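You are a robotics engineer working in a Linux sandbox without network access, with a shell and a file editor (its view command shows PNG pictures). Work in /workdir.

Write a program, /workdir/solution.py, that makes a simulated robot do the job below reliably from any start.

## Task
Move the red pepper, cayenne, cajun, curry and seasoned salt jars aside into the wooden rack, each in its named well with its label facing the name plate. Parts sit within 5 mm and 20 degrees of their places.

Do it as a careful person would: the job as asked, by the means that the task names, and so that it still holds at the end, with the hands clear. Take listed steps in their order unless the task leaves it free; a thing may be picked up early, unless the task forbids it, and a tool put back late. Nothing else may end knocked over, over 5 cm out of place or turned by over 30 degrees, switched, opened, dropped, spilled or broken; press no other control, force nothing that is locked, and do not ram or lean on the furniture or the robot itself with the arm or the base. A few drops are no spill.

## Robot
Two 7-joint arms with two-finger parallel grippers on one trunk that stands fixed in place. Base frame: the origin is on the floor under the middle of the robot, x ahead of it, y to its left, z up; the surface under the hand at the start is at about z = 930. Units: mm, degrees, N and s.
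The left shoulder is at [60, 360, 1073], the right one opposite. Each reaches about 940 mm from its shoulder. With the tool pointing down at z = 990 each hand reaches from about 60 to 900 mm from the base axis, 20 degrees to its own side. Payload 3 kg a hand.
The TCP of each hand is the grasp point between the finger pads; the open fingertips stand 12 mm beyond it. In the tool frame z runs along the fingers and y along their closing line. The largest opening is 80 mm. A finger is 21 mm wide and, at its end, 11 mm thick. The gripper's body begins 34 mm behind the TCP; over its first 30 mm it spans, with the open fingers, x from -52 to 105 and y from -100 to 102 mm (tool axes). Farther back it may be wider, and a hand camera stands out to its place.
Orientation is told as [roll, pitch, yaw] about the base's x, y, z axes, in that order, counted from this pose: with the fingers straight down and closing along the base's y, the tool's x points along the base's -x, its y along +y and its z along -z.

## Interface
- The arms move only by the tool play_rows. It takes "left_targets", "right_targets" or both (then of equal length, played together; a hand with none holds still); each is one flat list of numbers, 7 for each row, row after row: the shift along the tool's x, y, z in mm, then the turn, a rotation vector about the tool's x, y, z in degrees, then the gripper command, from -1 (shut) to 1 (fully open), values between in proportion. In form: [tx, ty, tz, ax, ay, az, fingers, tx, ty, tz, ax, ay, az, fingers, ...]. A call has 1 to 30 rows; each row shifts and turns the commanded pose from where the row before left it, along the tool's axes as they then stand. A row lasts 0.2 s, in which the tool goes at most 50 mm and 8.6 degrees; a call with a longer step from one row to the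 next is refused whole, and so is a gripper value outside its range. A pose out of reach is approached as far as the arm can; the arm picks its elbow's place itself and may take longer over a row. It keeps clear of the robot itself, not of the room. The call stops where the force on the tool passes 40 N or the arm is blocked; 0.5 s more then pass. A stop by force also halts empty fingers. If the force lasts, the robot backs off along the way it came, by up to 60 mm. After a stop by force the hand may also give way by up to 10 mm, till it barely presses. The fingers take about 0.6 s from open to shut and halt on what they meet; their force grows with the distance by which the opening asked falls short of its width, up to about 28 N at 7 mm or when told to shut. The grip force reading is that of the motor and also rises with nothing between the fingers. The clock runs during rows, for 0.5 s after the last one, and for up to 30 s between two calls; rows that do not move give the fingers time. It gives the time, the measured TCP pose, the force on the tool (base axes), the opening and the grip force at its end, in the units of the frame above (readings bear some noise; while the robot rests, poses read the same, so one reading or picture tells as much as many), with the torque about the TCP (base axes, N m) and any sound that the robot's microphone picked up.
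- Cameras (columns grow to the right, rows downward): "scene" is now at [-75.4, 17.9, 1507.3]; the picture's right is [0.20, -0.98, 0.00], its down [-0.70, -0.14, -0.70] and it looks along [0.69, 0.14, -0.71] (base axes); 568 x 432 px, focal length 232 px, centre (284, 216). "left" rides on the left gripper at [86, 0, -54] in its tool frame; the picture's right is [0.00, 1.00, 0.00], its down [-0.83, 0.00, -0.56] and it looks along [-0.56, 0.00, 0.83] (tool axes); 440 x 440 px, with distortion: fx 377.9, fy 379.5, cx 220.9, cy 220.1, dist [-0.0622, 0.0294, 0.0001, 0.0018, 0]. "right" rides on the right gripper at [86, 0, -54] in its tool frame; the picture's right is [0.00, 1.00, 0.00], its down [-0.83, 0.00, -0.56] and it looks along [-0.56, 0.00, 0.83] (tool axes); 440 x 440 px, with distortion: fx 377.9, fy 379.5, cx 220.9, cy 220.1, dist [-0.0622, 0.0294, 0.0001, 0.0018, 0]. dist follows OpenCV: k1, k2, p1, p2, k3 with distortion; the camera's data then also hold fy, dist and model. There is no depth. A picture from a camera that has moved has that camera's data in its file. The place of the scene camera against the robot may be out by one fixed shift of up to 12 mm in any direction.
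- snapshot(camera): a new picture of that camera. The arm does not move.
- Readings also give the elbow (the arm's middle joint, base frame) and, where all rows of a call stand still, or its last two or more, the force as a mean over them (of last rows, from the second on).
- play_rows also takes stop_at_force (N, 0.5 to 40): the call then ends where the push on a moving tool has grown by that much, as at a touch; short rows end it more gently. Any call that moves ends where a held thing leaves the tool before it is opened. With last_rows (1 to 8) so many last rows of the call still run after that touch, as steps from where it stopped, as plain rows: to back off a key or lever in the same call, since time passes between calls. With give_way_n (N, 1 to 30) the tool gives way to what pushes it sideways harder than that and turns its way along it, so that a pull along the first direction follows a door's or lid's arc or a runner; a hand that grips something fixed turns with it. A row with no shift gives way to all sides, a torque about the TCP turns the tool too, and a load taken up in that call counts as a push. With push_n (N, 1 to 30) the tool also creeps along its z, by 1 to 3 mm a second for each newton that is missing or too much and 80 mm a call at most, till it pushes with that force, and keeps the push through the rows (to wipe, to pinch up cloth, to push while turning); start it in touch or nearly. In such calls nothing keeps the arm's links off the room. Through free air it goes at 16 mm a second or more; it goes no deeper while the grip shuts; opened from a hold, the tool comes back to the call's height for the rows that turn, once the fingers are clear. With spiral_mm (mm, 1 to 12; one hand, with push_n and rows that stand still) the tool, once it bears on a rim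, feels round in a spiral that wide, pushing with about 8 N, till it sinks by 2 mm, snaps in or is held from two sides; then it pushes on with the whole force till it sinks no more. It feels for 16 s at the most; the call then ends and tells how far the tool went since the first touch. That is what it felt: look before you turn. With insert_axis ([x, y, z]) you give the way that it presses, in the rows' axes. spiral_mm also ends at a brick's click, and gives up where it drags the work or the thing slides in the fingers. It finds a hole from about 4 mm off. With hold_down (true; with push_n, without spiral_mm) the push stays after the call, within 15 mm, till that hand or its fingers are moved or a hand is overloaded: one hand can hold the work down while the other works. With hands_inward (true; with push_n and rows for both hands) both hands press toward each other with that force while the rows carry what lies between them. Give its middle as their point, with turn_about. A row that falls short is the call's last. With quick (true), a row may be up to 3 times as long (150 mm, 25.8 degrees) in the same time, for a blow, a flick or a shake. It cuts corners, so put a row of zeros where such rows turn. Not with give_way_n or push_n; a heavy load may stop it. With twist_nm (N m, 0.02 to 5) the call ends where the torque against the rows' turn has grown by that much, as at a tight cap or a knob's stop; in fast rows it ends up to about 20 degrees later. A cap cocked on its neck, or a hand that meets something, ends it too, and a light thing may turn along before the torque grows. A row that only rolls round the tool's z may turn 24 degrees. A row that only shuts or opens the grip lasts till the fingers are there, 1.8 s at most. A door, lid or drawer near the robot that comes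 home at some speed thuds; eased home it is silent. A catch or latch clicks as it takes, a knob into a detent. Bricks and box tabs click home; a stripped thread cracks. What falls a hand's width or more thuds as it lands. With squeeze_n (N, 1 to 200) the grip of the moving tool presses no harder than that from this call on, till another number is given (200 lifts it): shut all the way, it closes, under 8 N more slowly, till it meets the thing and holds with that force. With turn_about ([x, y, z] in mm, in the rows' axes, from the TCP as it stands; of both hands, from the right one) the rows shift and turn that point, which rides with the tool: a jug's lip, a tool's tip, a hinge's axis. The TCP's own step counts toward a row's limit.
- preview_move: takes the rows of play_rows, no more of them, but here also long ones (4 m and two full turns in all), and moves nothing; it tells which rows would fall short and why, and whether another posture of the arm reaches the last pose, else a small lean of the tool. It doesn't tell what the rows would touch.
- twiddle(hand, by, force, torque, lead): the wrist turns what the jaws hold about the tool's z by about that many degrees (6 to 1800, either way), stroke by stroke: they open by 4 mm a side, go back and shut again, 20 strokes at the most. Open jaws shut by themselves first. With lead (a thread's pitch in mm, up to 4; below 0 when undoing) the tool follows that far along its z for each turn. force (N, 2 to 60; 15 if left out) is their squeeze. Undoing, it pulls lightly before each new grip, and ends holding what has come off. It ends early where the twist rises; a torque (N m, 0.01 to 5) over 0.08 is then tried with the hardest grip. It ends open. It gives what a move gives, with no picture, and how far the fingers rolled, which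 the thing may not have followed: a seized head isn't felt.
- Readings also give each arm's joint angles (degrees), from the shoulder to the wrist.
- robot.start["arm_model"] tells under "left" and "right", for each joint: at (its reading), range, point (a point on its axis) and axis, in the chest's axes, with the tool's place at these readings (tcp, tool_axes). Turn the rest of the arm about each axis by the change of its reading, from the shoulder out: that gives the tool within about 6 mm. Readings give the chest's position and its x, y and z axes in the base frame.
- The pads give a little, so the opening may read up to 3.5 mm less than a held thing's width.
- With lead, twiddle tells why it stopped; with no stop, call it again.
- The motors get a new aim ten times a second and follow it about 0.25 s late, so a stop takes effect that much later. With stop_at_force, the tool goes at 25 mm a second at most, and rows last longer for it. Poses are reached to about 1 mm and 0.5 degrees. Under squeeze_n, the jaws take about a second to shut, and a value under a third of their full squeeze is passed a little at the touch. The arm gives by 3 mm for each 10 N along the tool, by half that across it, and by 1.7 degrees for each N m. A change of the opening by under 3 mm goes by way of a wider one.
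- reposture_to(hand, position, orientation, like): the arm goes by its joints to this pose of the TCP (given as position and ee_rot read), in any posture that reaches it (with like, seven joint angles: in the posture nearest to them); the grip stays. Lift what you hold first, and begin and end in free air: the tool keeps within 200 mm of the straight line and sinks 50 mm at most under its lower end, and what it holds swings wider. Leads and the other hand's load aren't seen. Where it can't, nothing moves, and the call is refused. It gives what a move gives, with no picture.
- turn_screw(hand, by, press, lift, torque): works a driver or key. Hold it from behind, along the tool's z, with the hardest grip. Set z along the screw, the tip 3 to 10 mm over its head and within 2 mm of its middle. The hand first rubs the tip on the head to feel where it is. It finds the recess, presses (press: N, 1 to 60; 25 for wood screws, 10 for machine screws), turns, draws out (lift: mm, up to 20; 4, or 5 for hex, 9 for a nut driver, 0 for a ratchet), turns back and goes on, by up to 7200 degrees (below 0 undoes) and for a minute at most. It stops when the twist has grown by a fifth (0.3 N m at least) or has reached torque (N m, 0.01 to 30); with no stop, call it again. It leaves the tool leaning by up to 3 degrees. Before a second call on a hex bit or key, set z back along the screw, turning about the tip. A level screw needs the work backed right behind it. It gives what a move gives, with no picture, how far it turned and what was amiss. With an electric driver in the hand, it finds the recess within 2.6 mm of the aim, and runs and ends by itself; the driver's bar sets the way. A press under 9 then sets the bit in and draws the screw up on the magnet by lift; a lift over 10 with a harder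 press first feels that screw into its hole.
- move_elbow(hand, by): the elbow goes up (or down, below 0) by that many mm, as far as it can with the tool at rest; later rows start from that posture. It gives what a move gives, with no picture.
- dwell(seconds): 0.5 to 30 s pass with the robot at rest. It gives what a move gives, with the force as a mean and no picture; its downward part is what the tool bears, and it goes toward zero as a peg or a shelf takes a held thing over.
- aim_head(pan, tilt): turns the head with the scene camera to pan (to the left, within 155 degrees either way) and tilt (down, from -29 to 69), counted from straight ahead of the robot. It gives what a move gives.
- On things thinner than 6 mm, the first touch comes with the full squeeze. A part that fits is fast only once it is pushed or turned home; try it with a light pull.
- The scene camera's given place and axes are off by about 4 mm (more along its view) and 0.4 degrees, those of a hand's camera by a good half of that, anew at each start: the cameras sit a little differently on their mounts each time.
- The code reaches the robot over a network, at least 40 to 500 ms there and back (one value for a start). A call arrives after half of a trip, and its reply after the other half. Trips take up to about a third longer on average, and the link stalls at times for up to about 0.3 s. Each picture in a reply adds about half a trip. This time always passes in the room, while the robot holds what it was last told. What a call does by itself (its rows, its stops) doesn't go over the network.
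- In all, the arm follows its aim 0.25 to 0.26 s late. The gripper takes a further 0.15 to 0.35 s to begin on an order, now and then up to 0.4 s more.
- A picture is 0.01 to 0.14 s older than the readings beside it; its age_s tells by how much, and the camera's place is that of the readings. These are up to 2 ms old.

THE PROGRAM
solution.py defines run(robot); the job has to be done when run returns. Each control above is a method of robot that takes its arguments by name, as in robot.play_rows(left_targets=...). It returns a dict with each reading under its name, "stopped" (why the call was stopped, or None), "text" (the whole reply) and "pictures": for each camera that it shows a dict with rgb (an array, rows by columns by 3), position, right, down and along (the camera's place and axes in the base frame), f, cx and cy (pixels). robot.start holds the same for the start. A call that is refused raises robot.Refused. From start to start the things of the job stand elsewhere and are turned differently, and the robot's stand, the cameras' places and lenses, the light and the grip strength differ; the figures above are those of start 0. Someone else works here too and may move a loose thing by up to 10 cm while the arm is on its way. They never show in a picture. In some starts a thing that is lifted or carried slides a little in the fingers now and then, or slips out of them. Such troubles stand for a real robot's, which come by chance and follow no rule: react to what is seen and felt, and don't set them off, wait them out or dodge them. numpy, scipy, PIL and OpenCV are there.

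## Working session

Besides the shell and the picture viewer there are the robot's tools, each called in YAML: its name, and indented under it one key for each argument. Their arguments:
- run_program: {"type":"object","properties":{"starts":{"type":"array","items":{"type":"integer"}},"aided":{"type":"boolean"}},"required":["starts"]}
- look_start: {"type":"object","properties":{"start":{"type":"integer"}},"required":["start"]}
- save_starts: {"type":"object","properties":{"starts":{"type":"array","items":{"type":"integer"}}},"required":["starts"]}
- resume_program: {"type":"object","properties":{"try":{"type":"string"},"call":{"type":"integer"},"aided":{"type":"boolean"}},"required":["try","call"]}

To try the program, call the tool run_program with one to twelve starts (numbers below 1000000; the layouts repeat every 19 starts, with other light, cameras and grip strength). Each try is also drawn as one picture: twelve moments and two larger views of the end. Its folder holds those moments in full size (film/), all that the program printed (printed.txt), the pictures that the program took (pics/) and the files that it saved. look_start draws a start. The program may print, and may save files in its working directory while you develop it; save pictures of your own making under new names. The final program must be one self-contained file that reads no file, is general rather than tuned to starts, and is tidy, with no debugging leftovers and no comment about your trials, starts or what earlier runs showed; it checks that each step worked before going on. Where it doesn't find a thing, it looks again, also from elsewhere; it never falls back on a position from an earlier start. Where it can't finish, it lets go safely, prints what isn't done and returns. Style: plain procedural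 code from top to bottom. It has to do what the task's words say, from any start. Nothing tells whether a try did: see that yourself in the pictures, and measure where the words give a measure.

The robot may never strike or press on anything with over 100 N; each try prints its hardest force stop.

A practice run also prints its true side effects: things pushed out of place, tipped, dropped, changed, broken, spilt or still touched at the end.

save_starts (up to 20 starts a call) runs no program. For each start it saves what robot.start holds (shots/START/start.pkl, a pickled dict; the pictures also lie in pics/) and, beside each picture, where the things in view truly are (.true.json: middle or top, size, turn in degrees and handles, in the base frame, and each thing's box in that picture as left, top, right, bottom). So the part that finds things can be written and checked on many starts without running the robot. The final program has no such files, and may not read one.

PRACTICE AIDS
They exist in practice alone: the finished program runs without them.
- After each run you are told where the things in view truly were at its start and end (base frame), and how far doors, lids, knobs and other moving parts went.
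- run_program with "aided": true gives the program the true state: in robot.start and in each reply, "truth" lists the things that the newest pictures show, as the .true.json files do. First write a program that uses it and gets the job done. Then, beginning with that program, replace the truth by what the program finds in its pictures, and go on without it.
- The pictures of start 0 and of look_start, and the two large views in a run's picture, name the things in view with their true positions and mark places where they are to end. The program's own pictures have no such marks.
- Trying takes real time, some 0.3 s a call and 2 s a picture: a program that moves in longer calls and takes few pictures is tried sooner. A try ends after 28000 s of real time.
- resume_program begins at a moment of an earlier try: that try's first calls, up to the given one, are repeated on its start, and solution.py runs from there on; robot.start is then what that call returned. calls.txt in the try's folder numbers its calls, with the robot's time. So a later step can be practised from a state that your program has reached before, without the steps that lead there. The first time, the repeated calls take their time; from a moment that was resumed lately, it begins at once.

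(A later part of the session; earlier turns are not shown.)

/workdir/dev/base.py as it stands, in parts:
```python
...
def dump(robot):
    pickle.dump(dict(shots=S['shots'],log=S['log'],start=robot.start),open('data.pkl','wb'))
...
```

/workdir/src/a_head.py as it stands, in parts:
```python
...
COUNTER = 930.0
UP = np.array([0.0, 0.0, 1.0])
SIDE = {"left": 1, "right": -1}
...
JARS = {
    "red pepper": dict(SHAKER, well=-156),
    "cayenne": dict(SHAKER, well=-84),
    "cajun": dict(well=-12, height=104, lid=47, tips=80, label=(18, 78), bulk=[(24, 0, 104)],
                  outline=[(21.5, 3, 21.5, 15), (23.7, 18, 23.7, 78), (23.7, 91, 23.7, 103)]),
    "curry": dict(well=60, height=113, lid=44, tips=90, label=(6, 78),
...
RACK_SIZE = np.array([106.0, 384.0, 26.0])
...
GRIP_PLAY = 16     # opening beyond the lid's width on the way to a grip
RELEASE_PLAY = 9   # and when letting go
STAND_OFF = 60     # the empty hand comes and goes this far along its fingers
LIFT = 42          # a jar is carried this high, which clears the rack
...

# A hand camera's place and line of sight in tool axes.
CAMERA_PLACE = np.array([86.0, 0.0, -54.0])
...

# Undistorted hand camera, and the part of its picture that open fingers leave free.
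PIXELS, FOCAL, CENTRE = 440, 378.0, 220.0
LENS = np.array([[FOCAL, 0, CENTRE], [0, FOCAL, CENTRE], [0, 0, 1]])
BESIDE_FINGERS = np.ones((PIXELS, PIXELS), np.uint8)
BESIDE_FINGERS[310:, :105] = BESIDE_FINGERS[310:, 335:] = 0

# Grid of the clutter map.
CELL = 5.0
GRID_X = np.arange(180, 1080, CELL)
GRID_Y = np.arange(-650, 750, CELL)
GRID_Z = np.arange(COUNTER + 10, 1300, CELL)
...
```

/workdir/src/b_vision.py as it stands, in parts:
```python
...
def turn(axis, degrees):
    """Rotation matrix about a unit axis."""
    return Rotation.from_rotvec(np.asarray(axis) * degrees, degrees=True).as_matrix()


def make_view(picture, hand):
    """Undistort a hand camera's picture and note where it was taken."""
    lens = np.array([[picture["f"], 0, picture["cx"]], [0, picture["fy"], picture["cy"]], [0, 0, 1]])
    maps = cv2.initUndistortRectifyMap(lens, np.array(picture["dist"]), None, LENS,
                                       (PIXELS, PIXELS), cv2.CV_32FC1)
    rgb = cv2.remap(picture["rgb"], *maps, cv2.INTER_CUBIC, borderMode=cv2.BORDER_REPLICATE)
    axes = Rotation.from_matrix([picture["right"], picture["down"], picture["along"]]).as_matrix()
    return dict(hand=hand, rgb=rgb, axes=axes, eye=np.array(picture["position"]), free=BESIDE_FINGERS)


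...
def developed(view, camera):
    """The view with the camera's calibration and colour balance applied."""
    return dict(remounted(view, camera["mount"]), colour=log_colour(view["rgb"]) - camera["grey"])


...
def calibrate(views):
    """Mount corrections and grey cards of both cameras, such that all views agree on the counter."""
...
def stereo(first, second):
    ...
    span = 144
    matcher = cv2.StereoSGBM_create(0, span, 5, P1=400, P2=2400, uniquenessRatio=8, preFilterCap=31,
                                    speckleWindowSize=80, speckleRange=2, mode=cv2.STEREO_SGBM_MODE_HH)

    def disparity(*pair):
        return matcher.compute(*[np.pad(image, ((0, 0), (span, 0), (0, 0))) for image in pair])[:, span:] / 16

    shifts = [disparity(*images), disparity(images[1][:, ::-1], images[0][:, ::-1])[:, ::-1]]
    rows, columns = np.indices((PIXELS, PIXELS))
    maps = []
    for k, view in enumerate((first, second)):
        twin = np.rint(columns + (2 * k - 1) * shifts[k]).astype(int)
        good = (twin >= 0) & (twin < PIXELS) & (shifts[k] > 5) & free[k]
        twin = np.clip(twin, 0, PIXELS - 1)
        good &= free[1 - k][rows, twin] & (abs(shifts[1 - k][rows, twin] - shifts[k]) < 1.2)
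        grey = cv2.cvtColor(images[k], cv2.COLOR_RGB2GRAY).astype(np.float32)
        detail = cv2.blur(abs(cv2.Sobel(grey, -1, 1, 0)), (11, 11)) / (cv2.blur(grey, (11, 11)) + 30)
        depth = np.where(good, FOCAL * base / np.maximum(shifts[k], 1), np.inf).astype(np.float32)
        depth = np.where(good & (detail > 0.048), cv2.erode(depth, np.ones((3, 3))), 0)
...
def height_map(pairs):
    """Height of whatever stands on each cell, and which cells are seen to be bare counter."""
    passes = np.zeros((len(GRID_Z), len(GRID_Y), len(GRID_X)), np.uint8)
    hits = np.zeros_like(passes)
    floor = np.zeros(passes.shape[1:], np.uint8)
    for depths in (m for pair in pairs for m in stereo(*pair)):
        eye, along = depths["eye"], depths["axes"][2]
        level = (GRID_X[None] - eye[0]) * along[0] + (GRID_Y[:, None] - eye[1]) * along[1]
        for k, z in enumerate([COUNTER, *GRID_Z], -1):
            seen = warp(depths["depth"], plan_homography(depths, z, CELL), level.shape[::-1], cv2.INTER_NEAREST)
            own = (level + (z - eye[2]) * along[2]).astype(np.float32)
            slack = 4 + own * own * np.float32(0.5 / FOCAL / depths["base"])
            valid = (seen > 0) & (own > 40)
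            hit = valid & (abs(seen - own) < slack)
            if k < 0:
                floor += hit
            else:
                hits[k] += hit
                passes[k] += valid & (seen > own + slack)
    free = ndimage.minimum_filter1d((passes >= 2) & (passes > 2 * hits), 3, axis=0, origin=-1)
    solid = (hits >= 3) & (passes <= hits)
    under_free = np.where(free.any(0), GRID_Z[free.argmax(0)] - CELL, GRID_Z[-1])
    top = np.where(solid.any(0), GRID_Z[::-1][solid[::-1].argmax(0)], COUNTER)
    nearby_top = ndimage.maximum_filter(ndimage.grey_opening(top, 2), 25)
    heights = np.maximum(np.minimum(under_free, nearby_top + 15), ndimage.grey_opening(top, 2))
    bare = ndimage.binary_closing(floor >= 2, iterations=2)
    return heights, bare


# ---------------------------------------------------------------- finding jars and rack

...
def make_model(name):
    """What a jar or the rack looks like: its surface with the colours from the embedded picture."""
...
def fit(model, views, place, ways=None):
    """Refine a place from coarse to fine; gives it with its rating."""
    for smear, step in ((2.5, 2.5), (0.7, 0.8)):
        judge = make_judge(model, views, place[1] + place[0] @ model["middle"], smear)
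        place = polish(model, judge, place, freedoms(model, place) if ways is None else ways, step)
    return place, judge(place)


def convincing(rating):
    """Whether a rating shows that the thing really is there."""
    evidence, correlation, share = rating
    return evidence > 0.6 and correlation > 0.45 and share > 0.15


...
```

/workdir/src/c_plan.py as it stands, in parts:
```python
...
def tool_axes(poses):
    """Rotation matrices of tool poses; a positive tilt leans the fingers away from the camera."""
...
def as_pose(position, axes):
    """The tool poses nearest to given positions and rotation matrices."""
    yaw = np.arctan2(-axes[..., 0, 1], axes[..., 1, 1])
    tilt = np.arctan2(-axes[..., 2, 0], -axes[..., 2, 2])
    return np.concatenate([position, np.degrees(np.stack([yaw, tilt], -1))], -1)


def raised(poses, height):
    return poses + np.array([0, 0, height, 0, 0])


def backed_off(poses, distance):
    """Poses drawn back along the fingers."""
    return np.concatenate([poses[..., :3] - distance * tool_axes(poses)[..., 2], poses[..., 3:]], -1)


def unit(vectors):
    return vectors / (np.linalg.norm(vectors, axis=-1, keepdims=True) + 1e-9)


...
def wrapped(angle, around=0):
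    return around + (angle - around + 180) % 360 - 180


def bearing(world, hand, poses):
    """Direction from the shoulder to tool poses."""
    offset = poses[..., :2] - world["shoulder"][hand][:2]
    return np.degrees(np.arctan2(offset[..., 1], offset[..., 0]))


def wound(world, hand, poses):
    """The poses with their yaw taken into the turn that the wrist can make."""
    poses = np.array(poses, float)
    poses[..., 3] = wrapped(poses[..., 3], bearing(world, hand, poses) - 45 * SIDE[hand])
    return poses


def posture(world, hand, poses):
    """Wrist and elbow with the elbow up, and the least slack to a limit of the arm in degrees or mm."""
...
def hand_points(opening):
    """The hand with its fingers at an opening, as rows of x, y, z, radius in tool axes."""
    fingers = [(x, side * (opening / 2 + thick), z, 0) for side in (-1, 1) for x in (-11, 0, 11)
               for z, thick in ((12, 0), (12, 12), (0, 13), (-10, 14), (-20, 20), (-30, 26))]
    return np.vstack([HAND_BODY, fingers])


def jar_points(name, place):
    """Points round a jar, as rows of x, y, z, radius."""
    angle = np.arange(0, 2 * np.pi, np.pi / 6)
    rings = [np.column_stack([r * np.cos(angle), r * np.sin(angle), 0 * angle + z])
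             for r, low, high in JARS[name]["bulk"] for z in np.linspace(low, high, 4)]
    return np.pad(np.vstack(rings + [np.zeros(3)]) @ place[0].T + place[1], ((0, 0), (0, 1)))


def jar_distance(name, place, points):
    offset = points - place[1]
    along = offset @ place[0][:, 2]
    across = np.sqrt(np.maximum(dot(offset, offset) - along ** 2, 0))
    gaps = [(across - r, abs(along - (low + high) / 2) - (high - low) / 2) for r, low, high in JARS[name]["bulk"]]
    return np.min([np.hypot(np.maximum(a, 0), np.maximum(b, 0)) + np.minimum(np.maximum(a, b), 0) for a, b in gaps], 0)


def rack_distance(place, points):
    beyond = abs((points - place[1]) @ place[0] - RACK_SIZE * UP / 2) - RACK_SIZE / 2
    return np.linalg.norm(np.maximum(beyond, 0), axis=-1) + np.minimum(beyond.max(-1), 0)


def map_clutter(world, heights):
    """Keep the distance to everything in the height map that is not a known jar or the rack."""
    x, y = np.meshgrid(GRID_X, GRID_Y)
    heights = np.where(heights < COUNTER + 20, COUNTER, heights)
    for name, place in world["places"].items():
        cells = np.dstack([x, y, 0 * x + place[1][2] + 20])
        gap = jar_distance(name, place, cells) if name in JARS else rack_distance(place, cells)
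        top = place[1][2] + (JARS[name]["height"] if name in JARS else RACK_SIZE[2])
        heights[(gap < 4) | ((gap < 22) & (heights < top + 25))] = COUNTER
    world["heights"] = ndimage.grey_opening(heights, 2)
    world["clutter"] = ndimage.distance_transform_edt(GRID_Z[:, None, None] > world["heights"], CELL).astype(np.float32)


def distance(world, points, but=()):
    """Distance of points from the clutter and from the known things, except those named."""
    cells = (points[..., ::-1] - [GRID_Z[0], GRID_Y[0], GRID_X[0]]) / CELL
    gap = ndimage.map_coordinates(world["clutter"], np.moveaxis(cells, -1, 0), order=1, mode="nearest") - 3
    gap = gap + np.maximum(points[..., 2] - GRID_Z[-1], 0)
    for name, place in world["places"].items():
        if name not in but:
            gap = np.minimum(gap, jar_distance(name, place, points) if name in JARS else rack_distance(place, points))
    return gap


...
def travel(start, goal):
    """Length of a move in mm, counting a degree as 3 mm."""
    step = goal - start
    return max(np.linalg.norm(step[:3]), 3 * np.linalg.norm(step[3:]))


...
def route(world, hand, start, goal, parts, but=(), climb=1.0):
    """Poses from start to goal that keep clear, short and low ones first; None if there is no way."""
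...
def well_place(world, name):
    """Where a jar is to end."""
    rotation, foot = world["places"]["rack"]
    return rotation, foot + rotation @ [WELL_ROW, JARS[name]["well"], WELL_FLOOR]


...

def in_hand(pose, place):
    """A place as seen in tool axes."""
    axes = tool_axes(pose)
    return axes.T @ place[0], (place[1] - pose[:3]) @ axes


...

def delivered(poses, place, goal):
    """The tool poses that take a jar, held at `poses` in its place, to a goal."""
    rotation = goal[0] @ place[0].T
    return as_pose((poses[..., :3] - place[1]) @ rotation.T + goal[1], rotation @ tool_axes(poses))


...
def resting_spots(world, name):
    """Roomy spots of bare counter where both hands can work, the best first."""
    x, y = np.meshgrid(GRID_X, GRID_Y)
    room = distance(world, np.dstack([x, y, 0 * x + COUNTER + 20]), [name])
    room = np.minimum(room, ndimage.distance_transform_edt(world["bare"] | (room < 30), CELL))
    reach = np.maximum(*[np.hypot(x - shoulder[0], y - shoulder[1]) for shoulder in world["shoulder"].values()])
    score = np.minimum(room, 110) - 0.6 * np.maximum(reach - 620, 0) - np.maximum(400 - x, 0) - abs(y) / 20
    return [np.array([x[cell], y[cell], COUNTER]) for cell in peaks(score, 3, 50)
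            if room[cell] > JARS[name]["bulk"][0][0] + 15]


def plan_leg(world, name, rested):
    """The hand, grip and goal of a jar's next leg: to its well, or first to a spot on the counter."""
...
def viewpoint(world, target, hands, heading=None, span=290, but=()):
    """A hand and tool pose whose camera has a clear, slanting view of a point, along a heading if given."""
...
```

View /workdir/dev/t.png

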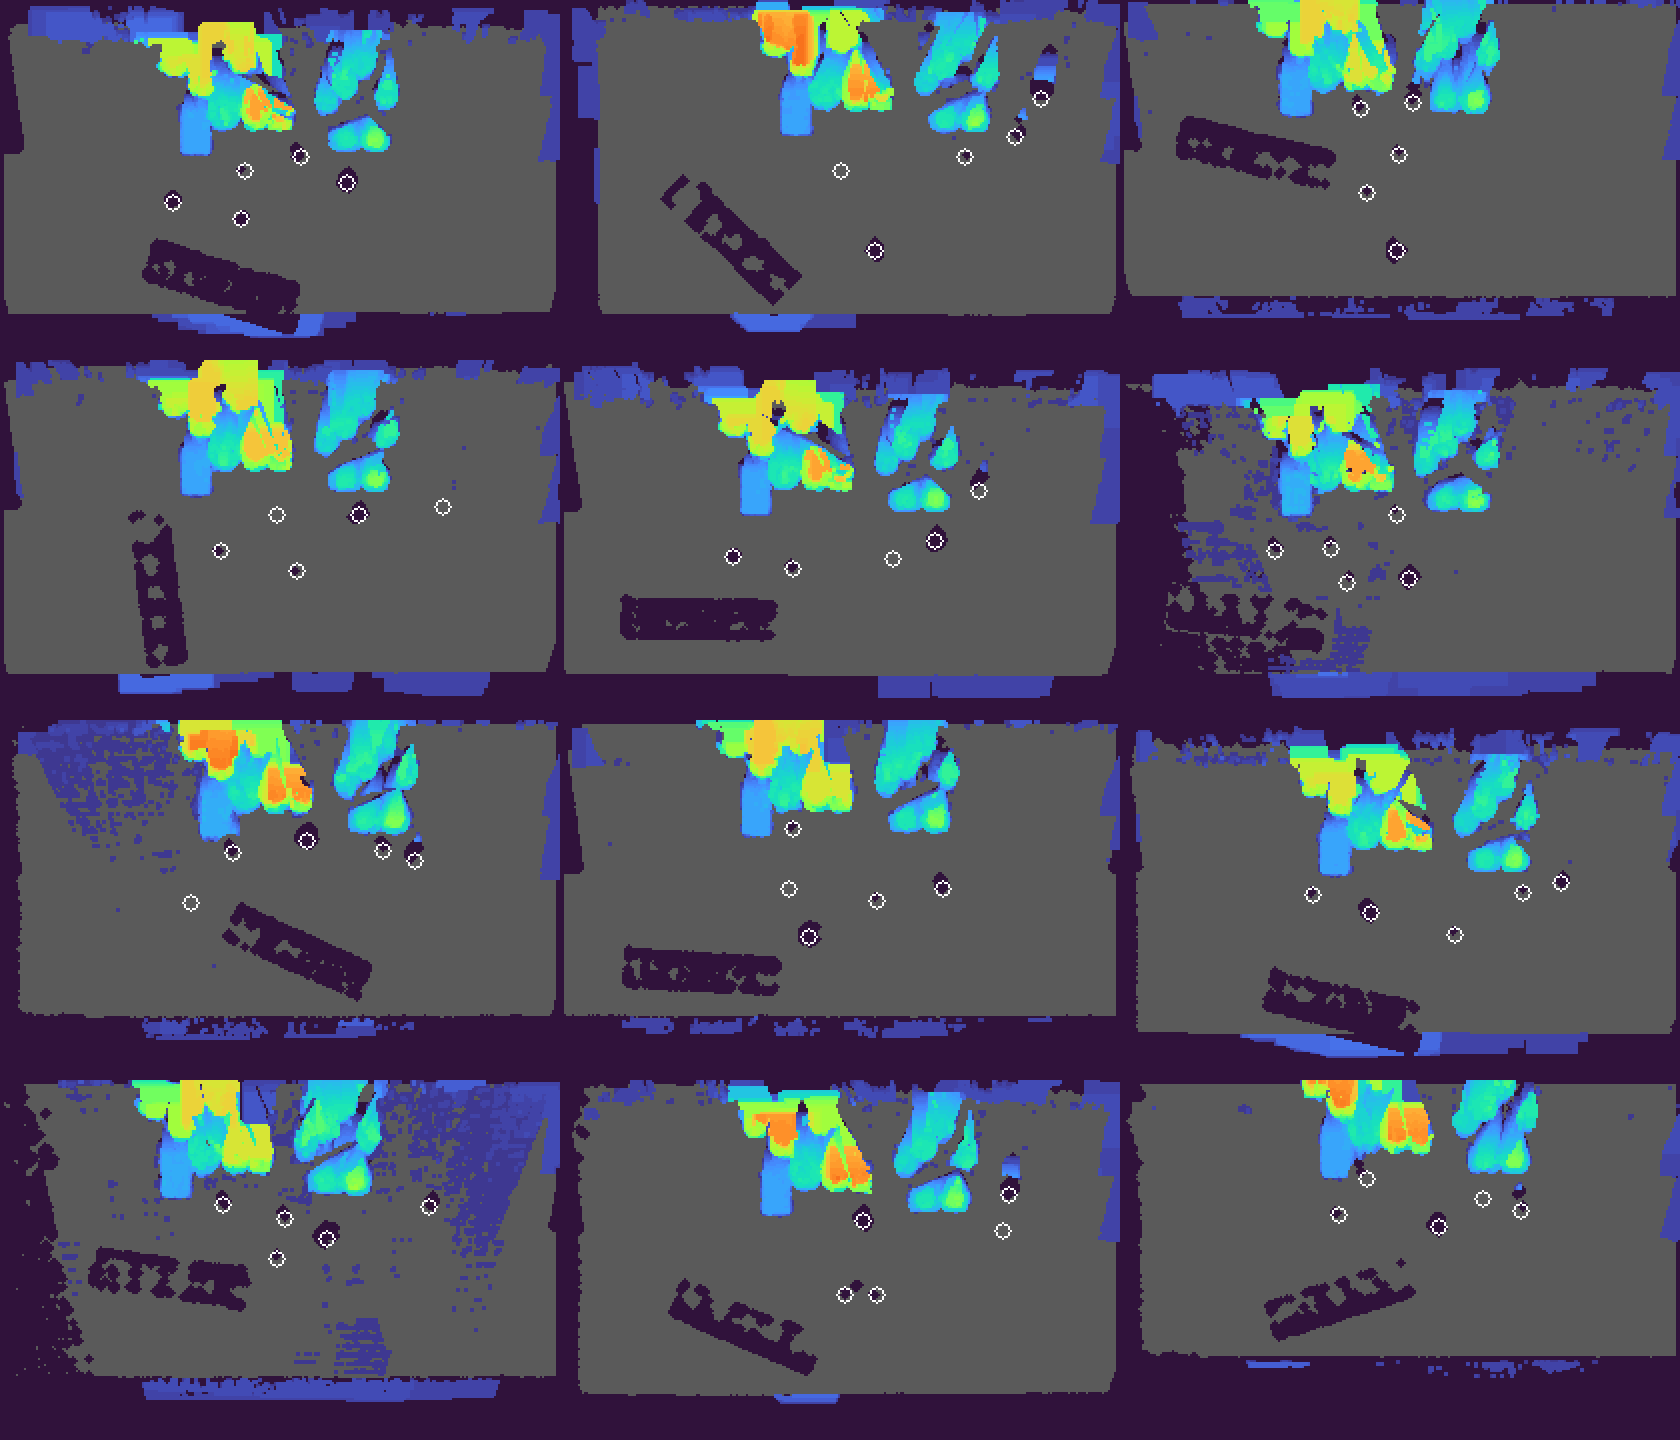

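```bash
cd /workdir; python3 - <<'E'
p='/workdir/src/b_vision.py'
s=open(p).read()
a=s.index('    nearby_top = ndimage.maximum_filter'); b=s.index('# ---------------------------------------------------------------- finding jars')
s=s[:a]+'''    return dict(top=top, under_free=under_free, bare=ndimage.binary_closing(floor >= 2, iterations=2))


'''+s[b:]
s=s.replace('"""Height of whatever stands on each cell, and which cells are seen to be bare counter."""','"""For each cell the top of what is seen solid, the foot of what is seen free, and whether it is bare."""')
open(p,'w').write(s)
p='/workdir/src/c_plan.py'
s=open(p).read()
a=s.index('def map_clutter'); b=s.index('def distance(world')
s=s[:a]+'''def map_clutter(world):
    """Keep the distance to all that the height map shows besides the known jars and the rack.

    Space that no view saw counts as filled up to the height of the solid things near it.
    """
    x, y = np.meshgrid(GRID_X, GRID_Y)
    top, under_free = world["map"]["top"], world["map"]["under_free"]
    for name, place in world["places"].items():
        cells = np.dstack([x, y, 0 * x + place[1][2] + 20])
        gap = jar_distance(name, place, cells) if name in JARS else rack_distance(place, cells)
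        own_top = place[1][2] + (JARS[name]["height"] if name in JARS else RACK_SIZE[2])
        for heights in (top, under_free):
            heights[(gap < 4) | ((gap < 20) & (heights < own_top + 25))] = COUNTER
    solid = ndimage.grey_opening(top, 2)
    heights = np.maximum(solid, np.minimum(under_free, ndimage.maximum_filter(solid, 25) + 15))
    heights = ndimage.grey_opening(np.where(heights > COUNTER + 30, heights, COUNTER), 2)
    world["clutter"] = ndimage.distance_transform_edt(GRID_Z[:, None, None] > heights, CELL).astype(np.float32)


'''+s[b:]
a=s.index('def in_hand'); b=s.index('def delivered')
s=s[:a]+'''def in_hand(arm, place):
    """A place as seen in an arm's tool axes."""
    return arm["axes"].T @ place[0], (place[1] - arm["pose"][:3]) @ arm["axes"]


def carried(arm, hold):
    """Where a jar is that an arm holds in a given way."""
    return arm["axes"] @ hold[0], arm["pose"][:3] + arm["axes"] @ hold[1]


'''+s[b:]
s=s.replace('world["bare"]','world["map"]["bare"]')
open(p,'w').write(s)
p='/workdir/src/a_head.py'
s=open(p).read()
s=s.replace('''BESIDE_FINGERS = np.ones((PIXELS, PIXELS), np.uint8)
BESIDE_FINGERS[310:, :105] = BESIDE_FINGERS[310:, 335:] = 0
''','').replace('# Undistorted hand camera, and the part of its picture that open fingers leave free.','# The undistorted hand camera.')
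s=s.replace('''# A hand camera's place''','''# Tool poses of the left hand, mirrored for the right: its rest, and its stations for the survey.
REST = (370, 570, 1300, 0, 0)
STATIONS = [(350, 520, 1300, 0, -10), (350, 310, 1300, 0, -10), (350, 100, 1300, 0, -10),
            (500, 130, 1290, 70, 0), (560, 80, 1330, 0, 26), (600, 190, 1290, 0, -10),
            (560, 300, 1330, 0, 26), (600, 420, 1290, 0, -10), (560, 380, 1290, -70, 5)]
STEREO_BASE = 45

# A hand camera's place''')
open(p,'w').write(s)
p='/workdir/src/b_vision.py'
s=open(p).read()
s=s.replace('''def make_view(picture, hand):
    """Undistort a hand camera's picture and note where it was taken."""''','''def make_view(picture, hand, opening=80):
    """Undistort a hand camera's picture; note where it was taken and what the fingers leave free."""''')
s=s.replace('''    return dict(hand=hand, rgb=rgb, axes=axes, eye=np.array(picture["position"]), free=BESIDE_FINGERS)''','''    rows, columns = np.indices((PIXELS, PIXELS))
    free = ((rows < 308) | (abs(columns - CENTRE) < 1.45 * opening)).astype(np.uint8)
    return dict(hand=hand, rgb=rgb, axes=axes, eye=np.array(picture["position"]), free=free)''')
open(p,'w').write(s)
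E
cat > src/d_robot.py <<'E'


# ---------------------------------------------------------------- moving the arms

class Setback(Exception):
    """A step did not work out; the job goes on from what is seen next."""


def note(world, reply):
    """Take over the readings of a reply."""
    for hand, arm in world["arms"].items():
        if f"{hand}_position" in reply:
            axes = Rotation.from_euler("xyz", reply[f"{hand}_ee_rot"], degrees=True).as_matrix() * [-1, 1, -1]
            pose = as_pose(np.array(reply[f"{hand}_position"], float), axes)
            twist = SIDE[hand] * reply[f"{hand}_joint angles"][6]
            pose[3] = wrapped(pose[3], bearing(world, hand, pose) + twist)
            arm.update(pose=pose, axes=axes, opening=reply[f"{hand}_opening"], elbow=np.array(reply[f"{hand}_elbow"]))
    return reply


def play(world, hand, rows, **options):
    """Play rows of shift and turn with the fingers as last told; true if nothing stopped them."""
    arm = world["arms"][hand]
    targets = [float(value) for row in rows for value in (*row, arm["grip"])]
    reply = note(world, world["robot"].play_rows(**{f"{hand}_targets": targets}, **options))
    if arm["jar"] and arm["opening"] < JARS[arm["jar"]]["lid"] - 12:
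        name, arm["jar"] = arm["jar"], None
        world["places"][name] = (np.eye(3), np.array([*arm["pose"][:2], COUNTER]))
        raise Setback(f"the {name} jar is no longer in the fingers")
    return not reply["stopped"] and "stopped in row" not in reply["text"]


def slide(world, hand, goal, pace=30, **options):
    """One straight, eased move from the measured pose; true if nothing stopped it."""
    arm = world["arms"][hand]
    step = goal - arm["pose"]
    length = max(np.linalg.norm(step[:3]) / pace, np.linalg.norm(step[3:]) / 7.5)
    if length > 25:
        return slide(world, hand, goal - step / 2, pace, **options) and slide(world, hand, goal, pace, **options)
    count = int(np.ceil(length)) + 2
    shares = np.minimum(np.minimum(np.arange(count), np.arange(count)[::-1]) + 1, 3)
    poses = arm["pose"] + np.cumsum([0, *shares])[:, None] / shares.sum() * step
    axes = tool_axes(poses)
    axes[0] = arm["axes"]
    rows = [(*(poses[i + 1, :3] - poses[i, :3]) @ axes[i],
             *Rotation.from_matrix(axes[i].T @ axes[i + 1]).as_rotvec(degrees=True)) for i in range(count)]
    return play(world, hand, rows + [np.zeros(6)] * 3, **options)


def reach(world, hand, goal, pace=30, within=4.0, **options):
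    """Move straight to a pose and make sure that the hand got there."""
    for _ in range(4):
        if not slide(world, hand, goal, pace, **options):
            raise Setback(f"the {hand} hand met something on its way")
        miss = travel(world["arms"][hand]["pose"], goal)
        if miss < within:
            return
    if miss > 4:
        raise Setback(f"the {hand} hand fell short by {miss:.0f} mm")


def set_fingers(world, hand, opening):
    """Open the fingers to a width, or shut them with 0."""
    world["arms"][hand]["grip"] = opening / 40 - 1
    play(world, hand, [np.zeros(6)] * 3)


def lift_elbow(world, hand):
    """Bring an elbow that has drifted back to the posture that the planning counts on."""
    arm = world["arms"][hand]
    planned = posture(world, hand, arm["pose"])[1]
    if np.linalg.norm(planned - arm["elbow"]) > 70:
        note(world, world["robot"].move_elbow(hand=hand, by=float(max(planned[2] - arm["elbow"][2], 0) + 20)))


def go(world, hand, goal):
    """Take a hand, with what it holds, to a pose by a clear way."""
    arm = world["arms"][hand]
    parts, held = hand_points(arm["opening"]), [arm["jar"]] if arm["jar"] else []
    if held:
        parts = np.vstack([parts, jar_points(arm["jar"], arm["hold"])])
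    path = route(world, hand, arm["pose"], goal, parts, held, 3 if held else 0)
    if path is None:
        raise Setback(f"the {hand} hand has no clear way")
    for pose in path:
        reach(world, hand, pose, 24 if held else 40)
    lift_elbow(world, hand)


def mirrored(pose, hand):
    """A pose of the left hand for either hand."""
    return np.array(pose, float) * [1, SIDE[hand], 1, SIDE[hand], 1]


def rest(world, hand):
    """Take a hand up and aside."""
    if travel(world["arms"][hand]["pose"], mirrored(REST, hand)) > 20:
        go(world, hand, mirrored(REST, hand))


def make_room(world, hand):
    """Take the other hand out of this one's way."""
    rest(world, "left" if hand == "right" else "right")


def snap(world, hand):
    """A new view from a hand's camera, calibrated once that is possible."""
    picture = world["robot"].snapshot(camera=hand)["pictures"][hand]
    view = make_view(picture, hand, world["arms"][hand]["opening"])
    return developed(view, world["cameras"][hand]) if world["cameras"] else view
E
cat > src/e_job.py <<'E'


# ---------------------------------------------------------------- looking

def sweep(world, offsets):
    """Views from all survey stations of both hands, at each of some sideways offsets."""
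    views = []
    for hand in SIDE:
        for station in STATIONS:
            pose = mirrored(station, hand)
            for offset in offsets:
                reach(world, hand, pose - [*tool_axes(pose)[:, 1] * offset * SIDE[hand], 0, 0], 40)
                views.append(snap(world, hand))
        reach(world, hand, mirrored(REST, hand), 40)
        lift_elbow(world, hand)
    return views


def survey(world):
    """Calibrate the cameras, find the rack and the jars, and map the rest."""
    for hand, arm in world["arms"].items():
        reach(world, hand, raised(arm["pose"], REST[2] - arm["pose"][2]), 40)
        reach(world, hand, mirrored(REST, hand), 40)
    views = sweep(world, (0, STEREO_BASE))
    world["cameras"] = calibrate(views[::2])
    views = [developed(view, world["cameras"][view["hand"]]) for view in views]
    world["map"] = height_map(zip(views[::2], views[1::2]))
    for name in ("rack", *JARS):
        place = find(world, name, views[::2])
        if place:
            world["places"][name] = place
    map_clutter(world)


def find(world, name, views):
    return (find_jar if name in JARS else find_rack)(world["models"][name], views)


def look(world, name, hands, heading=None, span=290):
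    """A view of where a thing is thought to be."""
    rotation, foot = world["places"][name]
    hand, pose = viewpoint(world, foot + rotation @ world["models"][name]["middle"], hands, heading, span, [name])
    if hand is None:
        raise Setback(f"there is no clear view of the {name}")
    make_room(world, hand)
    go(world, hand, pose)
    return snap(world, hand)


def refit(world, name, views):
    """Refine a thing's place from new views; false if it is not there."""
    place, rating = fit(world["models"][name], views, world["places"][name])
    if convincing(rating):
        world["places"][name] = place
    return convincing(rating)


def locate(world, name, hands):
    views = [look(world, name, hands)]
    if not refit(world, name, views):
        raise Setback(f"the {name} is not where it was")


def check_hold(world, hand, view):
    """See how the jar sits in the fingers."""
    arm = world["arms"][hand]
    return


# ---------------------------------------------------------------- handling the jars

def seated(world, name):
    """Whether a jar stands in its well with its label to the name plate."""
    place, goal = world["places"][name], well_place(world, name)
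    turned = Rotation.from_matrix(goal[0].T @ place[0]).magnitude()
    return np.linalg.norm(place[1] - goal[1]) < 4 and np.degrees(turned) < 12


def pick_up(world, hand, name, grip):
    """Grip a jar by its lid and lift it."""
    arm, planned = world["arms"][hand], world["places"][name]
    make_room(world, hand)
    set_fingers(world, hand, JARS[name]["lid"] + GRIP_PLAY)
    go(world, hand, backed_off(grip, STAND_OFF))
    if not refit(world, name, [snap(world, hand)]) or np.linalg.norm(world["places"][name][1] - planned[1]) > 5:
        raise Setback(f"the {name} jar is not where it was")
    grip = grip + [*(world["places"][name][1] - planned[1]), 0, 0]
    reach(world, hand, grip, 10, 1.2, stop_at_force=5)
    set_fingers(world, hand, 0)
    if abs(arm["opening"] - JARS[name]["lid"]) > 4:
        raise Setback(f"the fingers did not close on the {name} jar")
    arm["jar"], arm["hold"] = name, in_hand(arm, world["places"][name])
    check_hold(world, hand, snap(world, hand))
    reach(world, hand, raised(arm["pose"], LIFT), 15)


def over(world, hand, goal, height):
    """The pose that puts the held jar at a height over a goal."""
    arm = world["arms"][hand]
    rotation = goal[0] @ carried(arm, arm["hold"])[0].T
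    pose = wound(world, hand, as_pose(goal[1], rotation @ arm["axes"]))
    pose[:3] = goal[1] + height * UP - tool_axes(pose) @ arm["hold"][1]
    return pose


def let_go(world, hand):
    """Open the fingers a little and draw the hand back."""
    arm = world["arms"][hand]
    name, arm["jar"] = arm["jar"], None
    if name:
        world["places"][name] = carried(arm, arm["hold"])
    set_fingers(world, hand, min(arm["opening"] + RELEASE_PLAY, 80))
    reach(world, hand, backed_off(arm["pose"], STAND_OFF), 15)
    set_fingers(world, hand, 80)


def put_down(world, hand, name, goal):
    """Carry the held jar to a goal and lower it until it stands."""
    arm = world["arms"][hand]
    hover = COUNTER + LIFT - goal[1][2]
    go(world, hand, over(world, hand, goal, hover))
    view = snap(world, hand)
    check_hold(world, hand, view)
    if goal[1][2] > COUNTER:
        refit(world, "rack", [view])
        goal = well_place(world, name)
    reach(world, hand, over(world, hand, goal, hover - 11), 10, 0.5)
    slide(world, hand, over(world, hand, goal, -8), 4, stop_at_force=4)
    print(name, "down at", carried(arm, arm["hold"])[1] - goal[1])
    let_go(world, hand)
    refit(world, name, [snap(world, hand)])


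def move_jar(world, name):
    """Take a jar to its well, leg by leg, starting afresh after each setback."""
    rested = False
    for _ in range(4):
        try:
            hand = plan_leg(world, name, rested)[1]
            locate(world, name, sorted(SIDE, key=lambda other: other != hand))
            if seated(world, name):
                return
            _, hand, grip, goal = plan_leg(world, name, rested)
            if hand is None:
                return
            pick_up(world, hand, name, grip)
            put_down(world, hand, name, goal)
            rested = True
        except Setback as setback:
            print(f"{name}: {setback}")
            return


def run(robot):
    world = dict(robot=robot, cameras=None, places={}, models={name: make_model(name) for name in ("rack", *JARS)},
                 arms={hand: dict(grip=1.0, jar=None) for hand in SIDE},
                 shoulder={hand: np.add(robot.start["chest position"], robot.start["arm_model"][hand]["point"][0])
                           for hand in SIDE})
    note(world, robot.start)
    survey(world)
    for name in JARS:
        move_jar(world, name)
    for hand in SIDE:
        rest(world, hand)
E
cat > src/z_dev.py <<'E'


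# ================= development wrapper (not part of the final program) =================
import pickle as _pickle, sys as _sys, time as _time, traceback as _tb
np.set_printoptions(linewidth=200, suppress=True, precision=1)
_ORACLE = True
_TRUE = {'red pepper': 'red pepper jar', 'cayenne': 'cayenne pepper jar', 'cajun': 'cajun seasoning jar',
         'curry': 'curry powder jar', 'seasoned salt': 'seasoned salt jar', 'rack': 'wooden spice rack'}
_LOG = dict(views=[], calls=[]); _T = {}; _W = {}


def _true_place(name):
    t = _T.get(_TRUE[name])
    if t is None: return None
    if t['tilt'] > 3 and name in JARS:
        lid = _T.get(_TRUE[name] + (' cap' if 'salt' in name else ' lid'))
        a = unit(np.array(lid['centre']) - t['centre'])
        R = Rotation.align_vectors([a], [UP])[0].as_matrix() @ turn(UP, t['yaw'] - 90)
        return R, np.array(t['centre']) - a * (JARS[name]['height'] - 3.5) / 2
    return turn(UP, t['yaw'] - 90), np.array(t['centre'][:2] + [t['foot_top_z'][0]], float)


class _Spy:
    def __init__(self, robot): self.robot = robot; self.start = robot.start; self.Refused = robot.Refused; self.n = 0; self.t = 0
    def __getattr__(self, key):
        def call(**kw):
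            r = getattr(self.robot, key)(**kw); self.n += 1; self.t = r.get('time', self.t)
            for t in r.get('truth') or []:
                old = _T.get(t['name']); _T[t['name']] = t
                held = [_TRUE[a['jar']] for a in _W['w']['arms'].values() if a['jar']] if _W else []
                if old and not t['name'].endswith(('lid', 'cap')) and t['name'] not in held and np.linalg.norm(np.subtract(old['centre'], t['centre'])) > 8:
                    print(f'   [#{self.n}] TRUTH moved', t['name'], old['centre'], '->', t['centre'], 'tilt', t['tilt'])
            if key != 'snapshot':
                last = r['text'].strip().split('\n')[-1]
                _LOG['calls'].append((self.n, key, {k: v for k, v in kw.items() if 'targets' not in k}, {k: v for k, v in r.items() if k not in ('pictures', 'truth')}))
                if (r.get('stopped') or 'short' in r['text'] or 'sound' in r['text'] or 'stopped' in r['text']) and 'as was asked' not in last or key != 'play_rows':
                    print(f'   [#{self.n}] {key}', r.get('stopped'), '|', last[:200])
            return r
        return call


def _wrap(name, after):
    inner = globals()[name]
    def outer(*a, **k):
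        return after(inner, *a, **k)
    globals()[name] = outer


def _note(inner, world, reply):
    _W['w'] = world
    return inner(world, reply)


def _snap(inner, world, hand):
    v = inner(world, hand); arm = world['arms'][hand]
    stack = [f.name for f in _tb.extract_stack() if not f.name.startswith('_') and f.name != 'outer']
    _LOG['views'].append(dict(n=world['robot'].n, hand=hand, rgb=v['rgb'], axes=v['axes'], eye=v['eye'], raw='colour' not in v, why=stack[stack.index('run') + 1:] if 'run' in stack else stack,
                              arm={k: x for k, x in arm.items()}, truth=dict(_T), places=dict(world['places'])))
    return v


def _find(inner, world, name, views, *a, **k):
    return _true_place(name) if _ORACLE else inner(world, name, views, *a, **k)


def _refit(inner, world, name, views, *a, **k):
    if _ORACLE:
        world['places'][name] = _true_place(name)
        return True
    return inner(world, name, views, *a, **k)


def _plan(inner, world, name, rested):
    r = inner(world, name, rested)
    print(f'[#{world["robot"].n} t={world["robot"].t:.0f}] plan', name, f'{r[0]:.1f}', r[1], r[2], None if r[3] is None else r[3][1])
    return r


for _n, _f in dict(note=_note, snap=_snap, find=_find, refit=_refit, plan_leg=_plan).items(): _wrap(_n, _f)
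_run = run


def run(robot):
    _T.update({t['name']: t for t in robot.start.get('truth') or []})
    spy = _Spy(robot); t0 = _time.process_time()
    try:
        _run(spy)
    except Exception:
        print(_tb.format_exc())
    finally:
        w = _W.get('w', {})
        print('calls', spy.n, 'pictures', len(_LOG['views']), 'sim', spy.t, 'cpu', round(_time.process_time() - t0))
        _pickle.dump(dict(_LOG, cameras=w.get('cameras'), map=w.get('map'), places=w.get('places')), open('log.pkl', 'wb'))
E
python3 dev/build.py dev; python3 -c "import solution"
```

```text
(no output)
```

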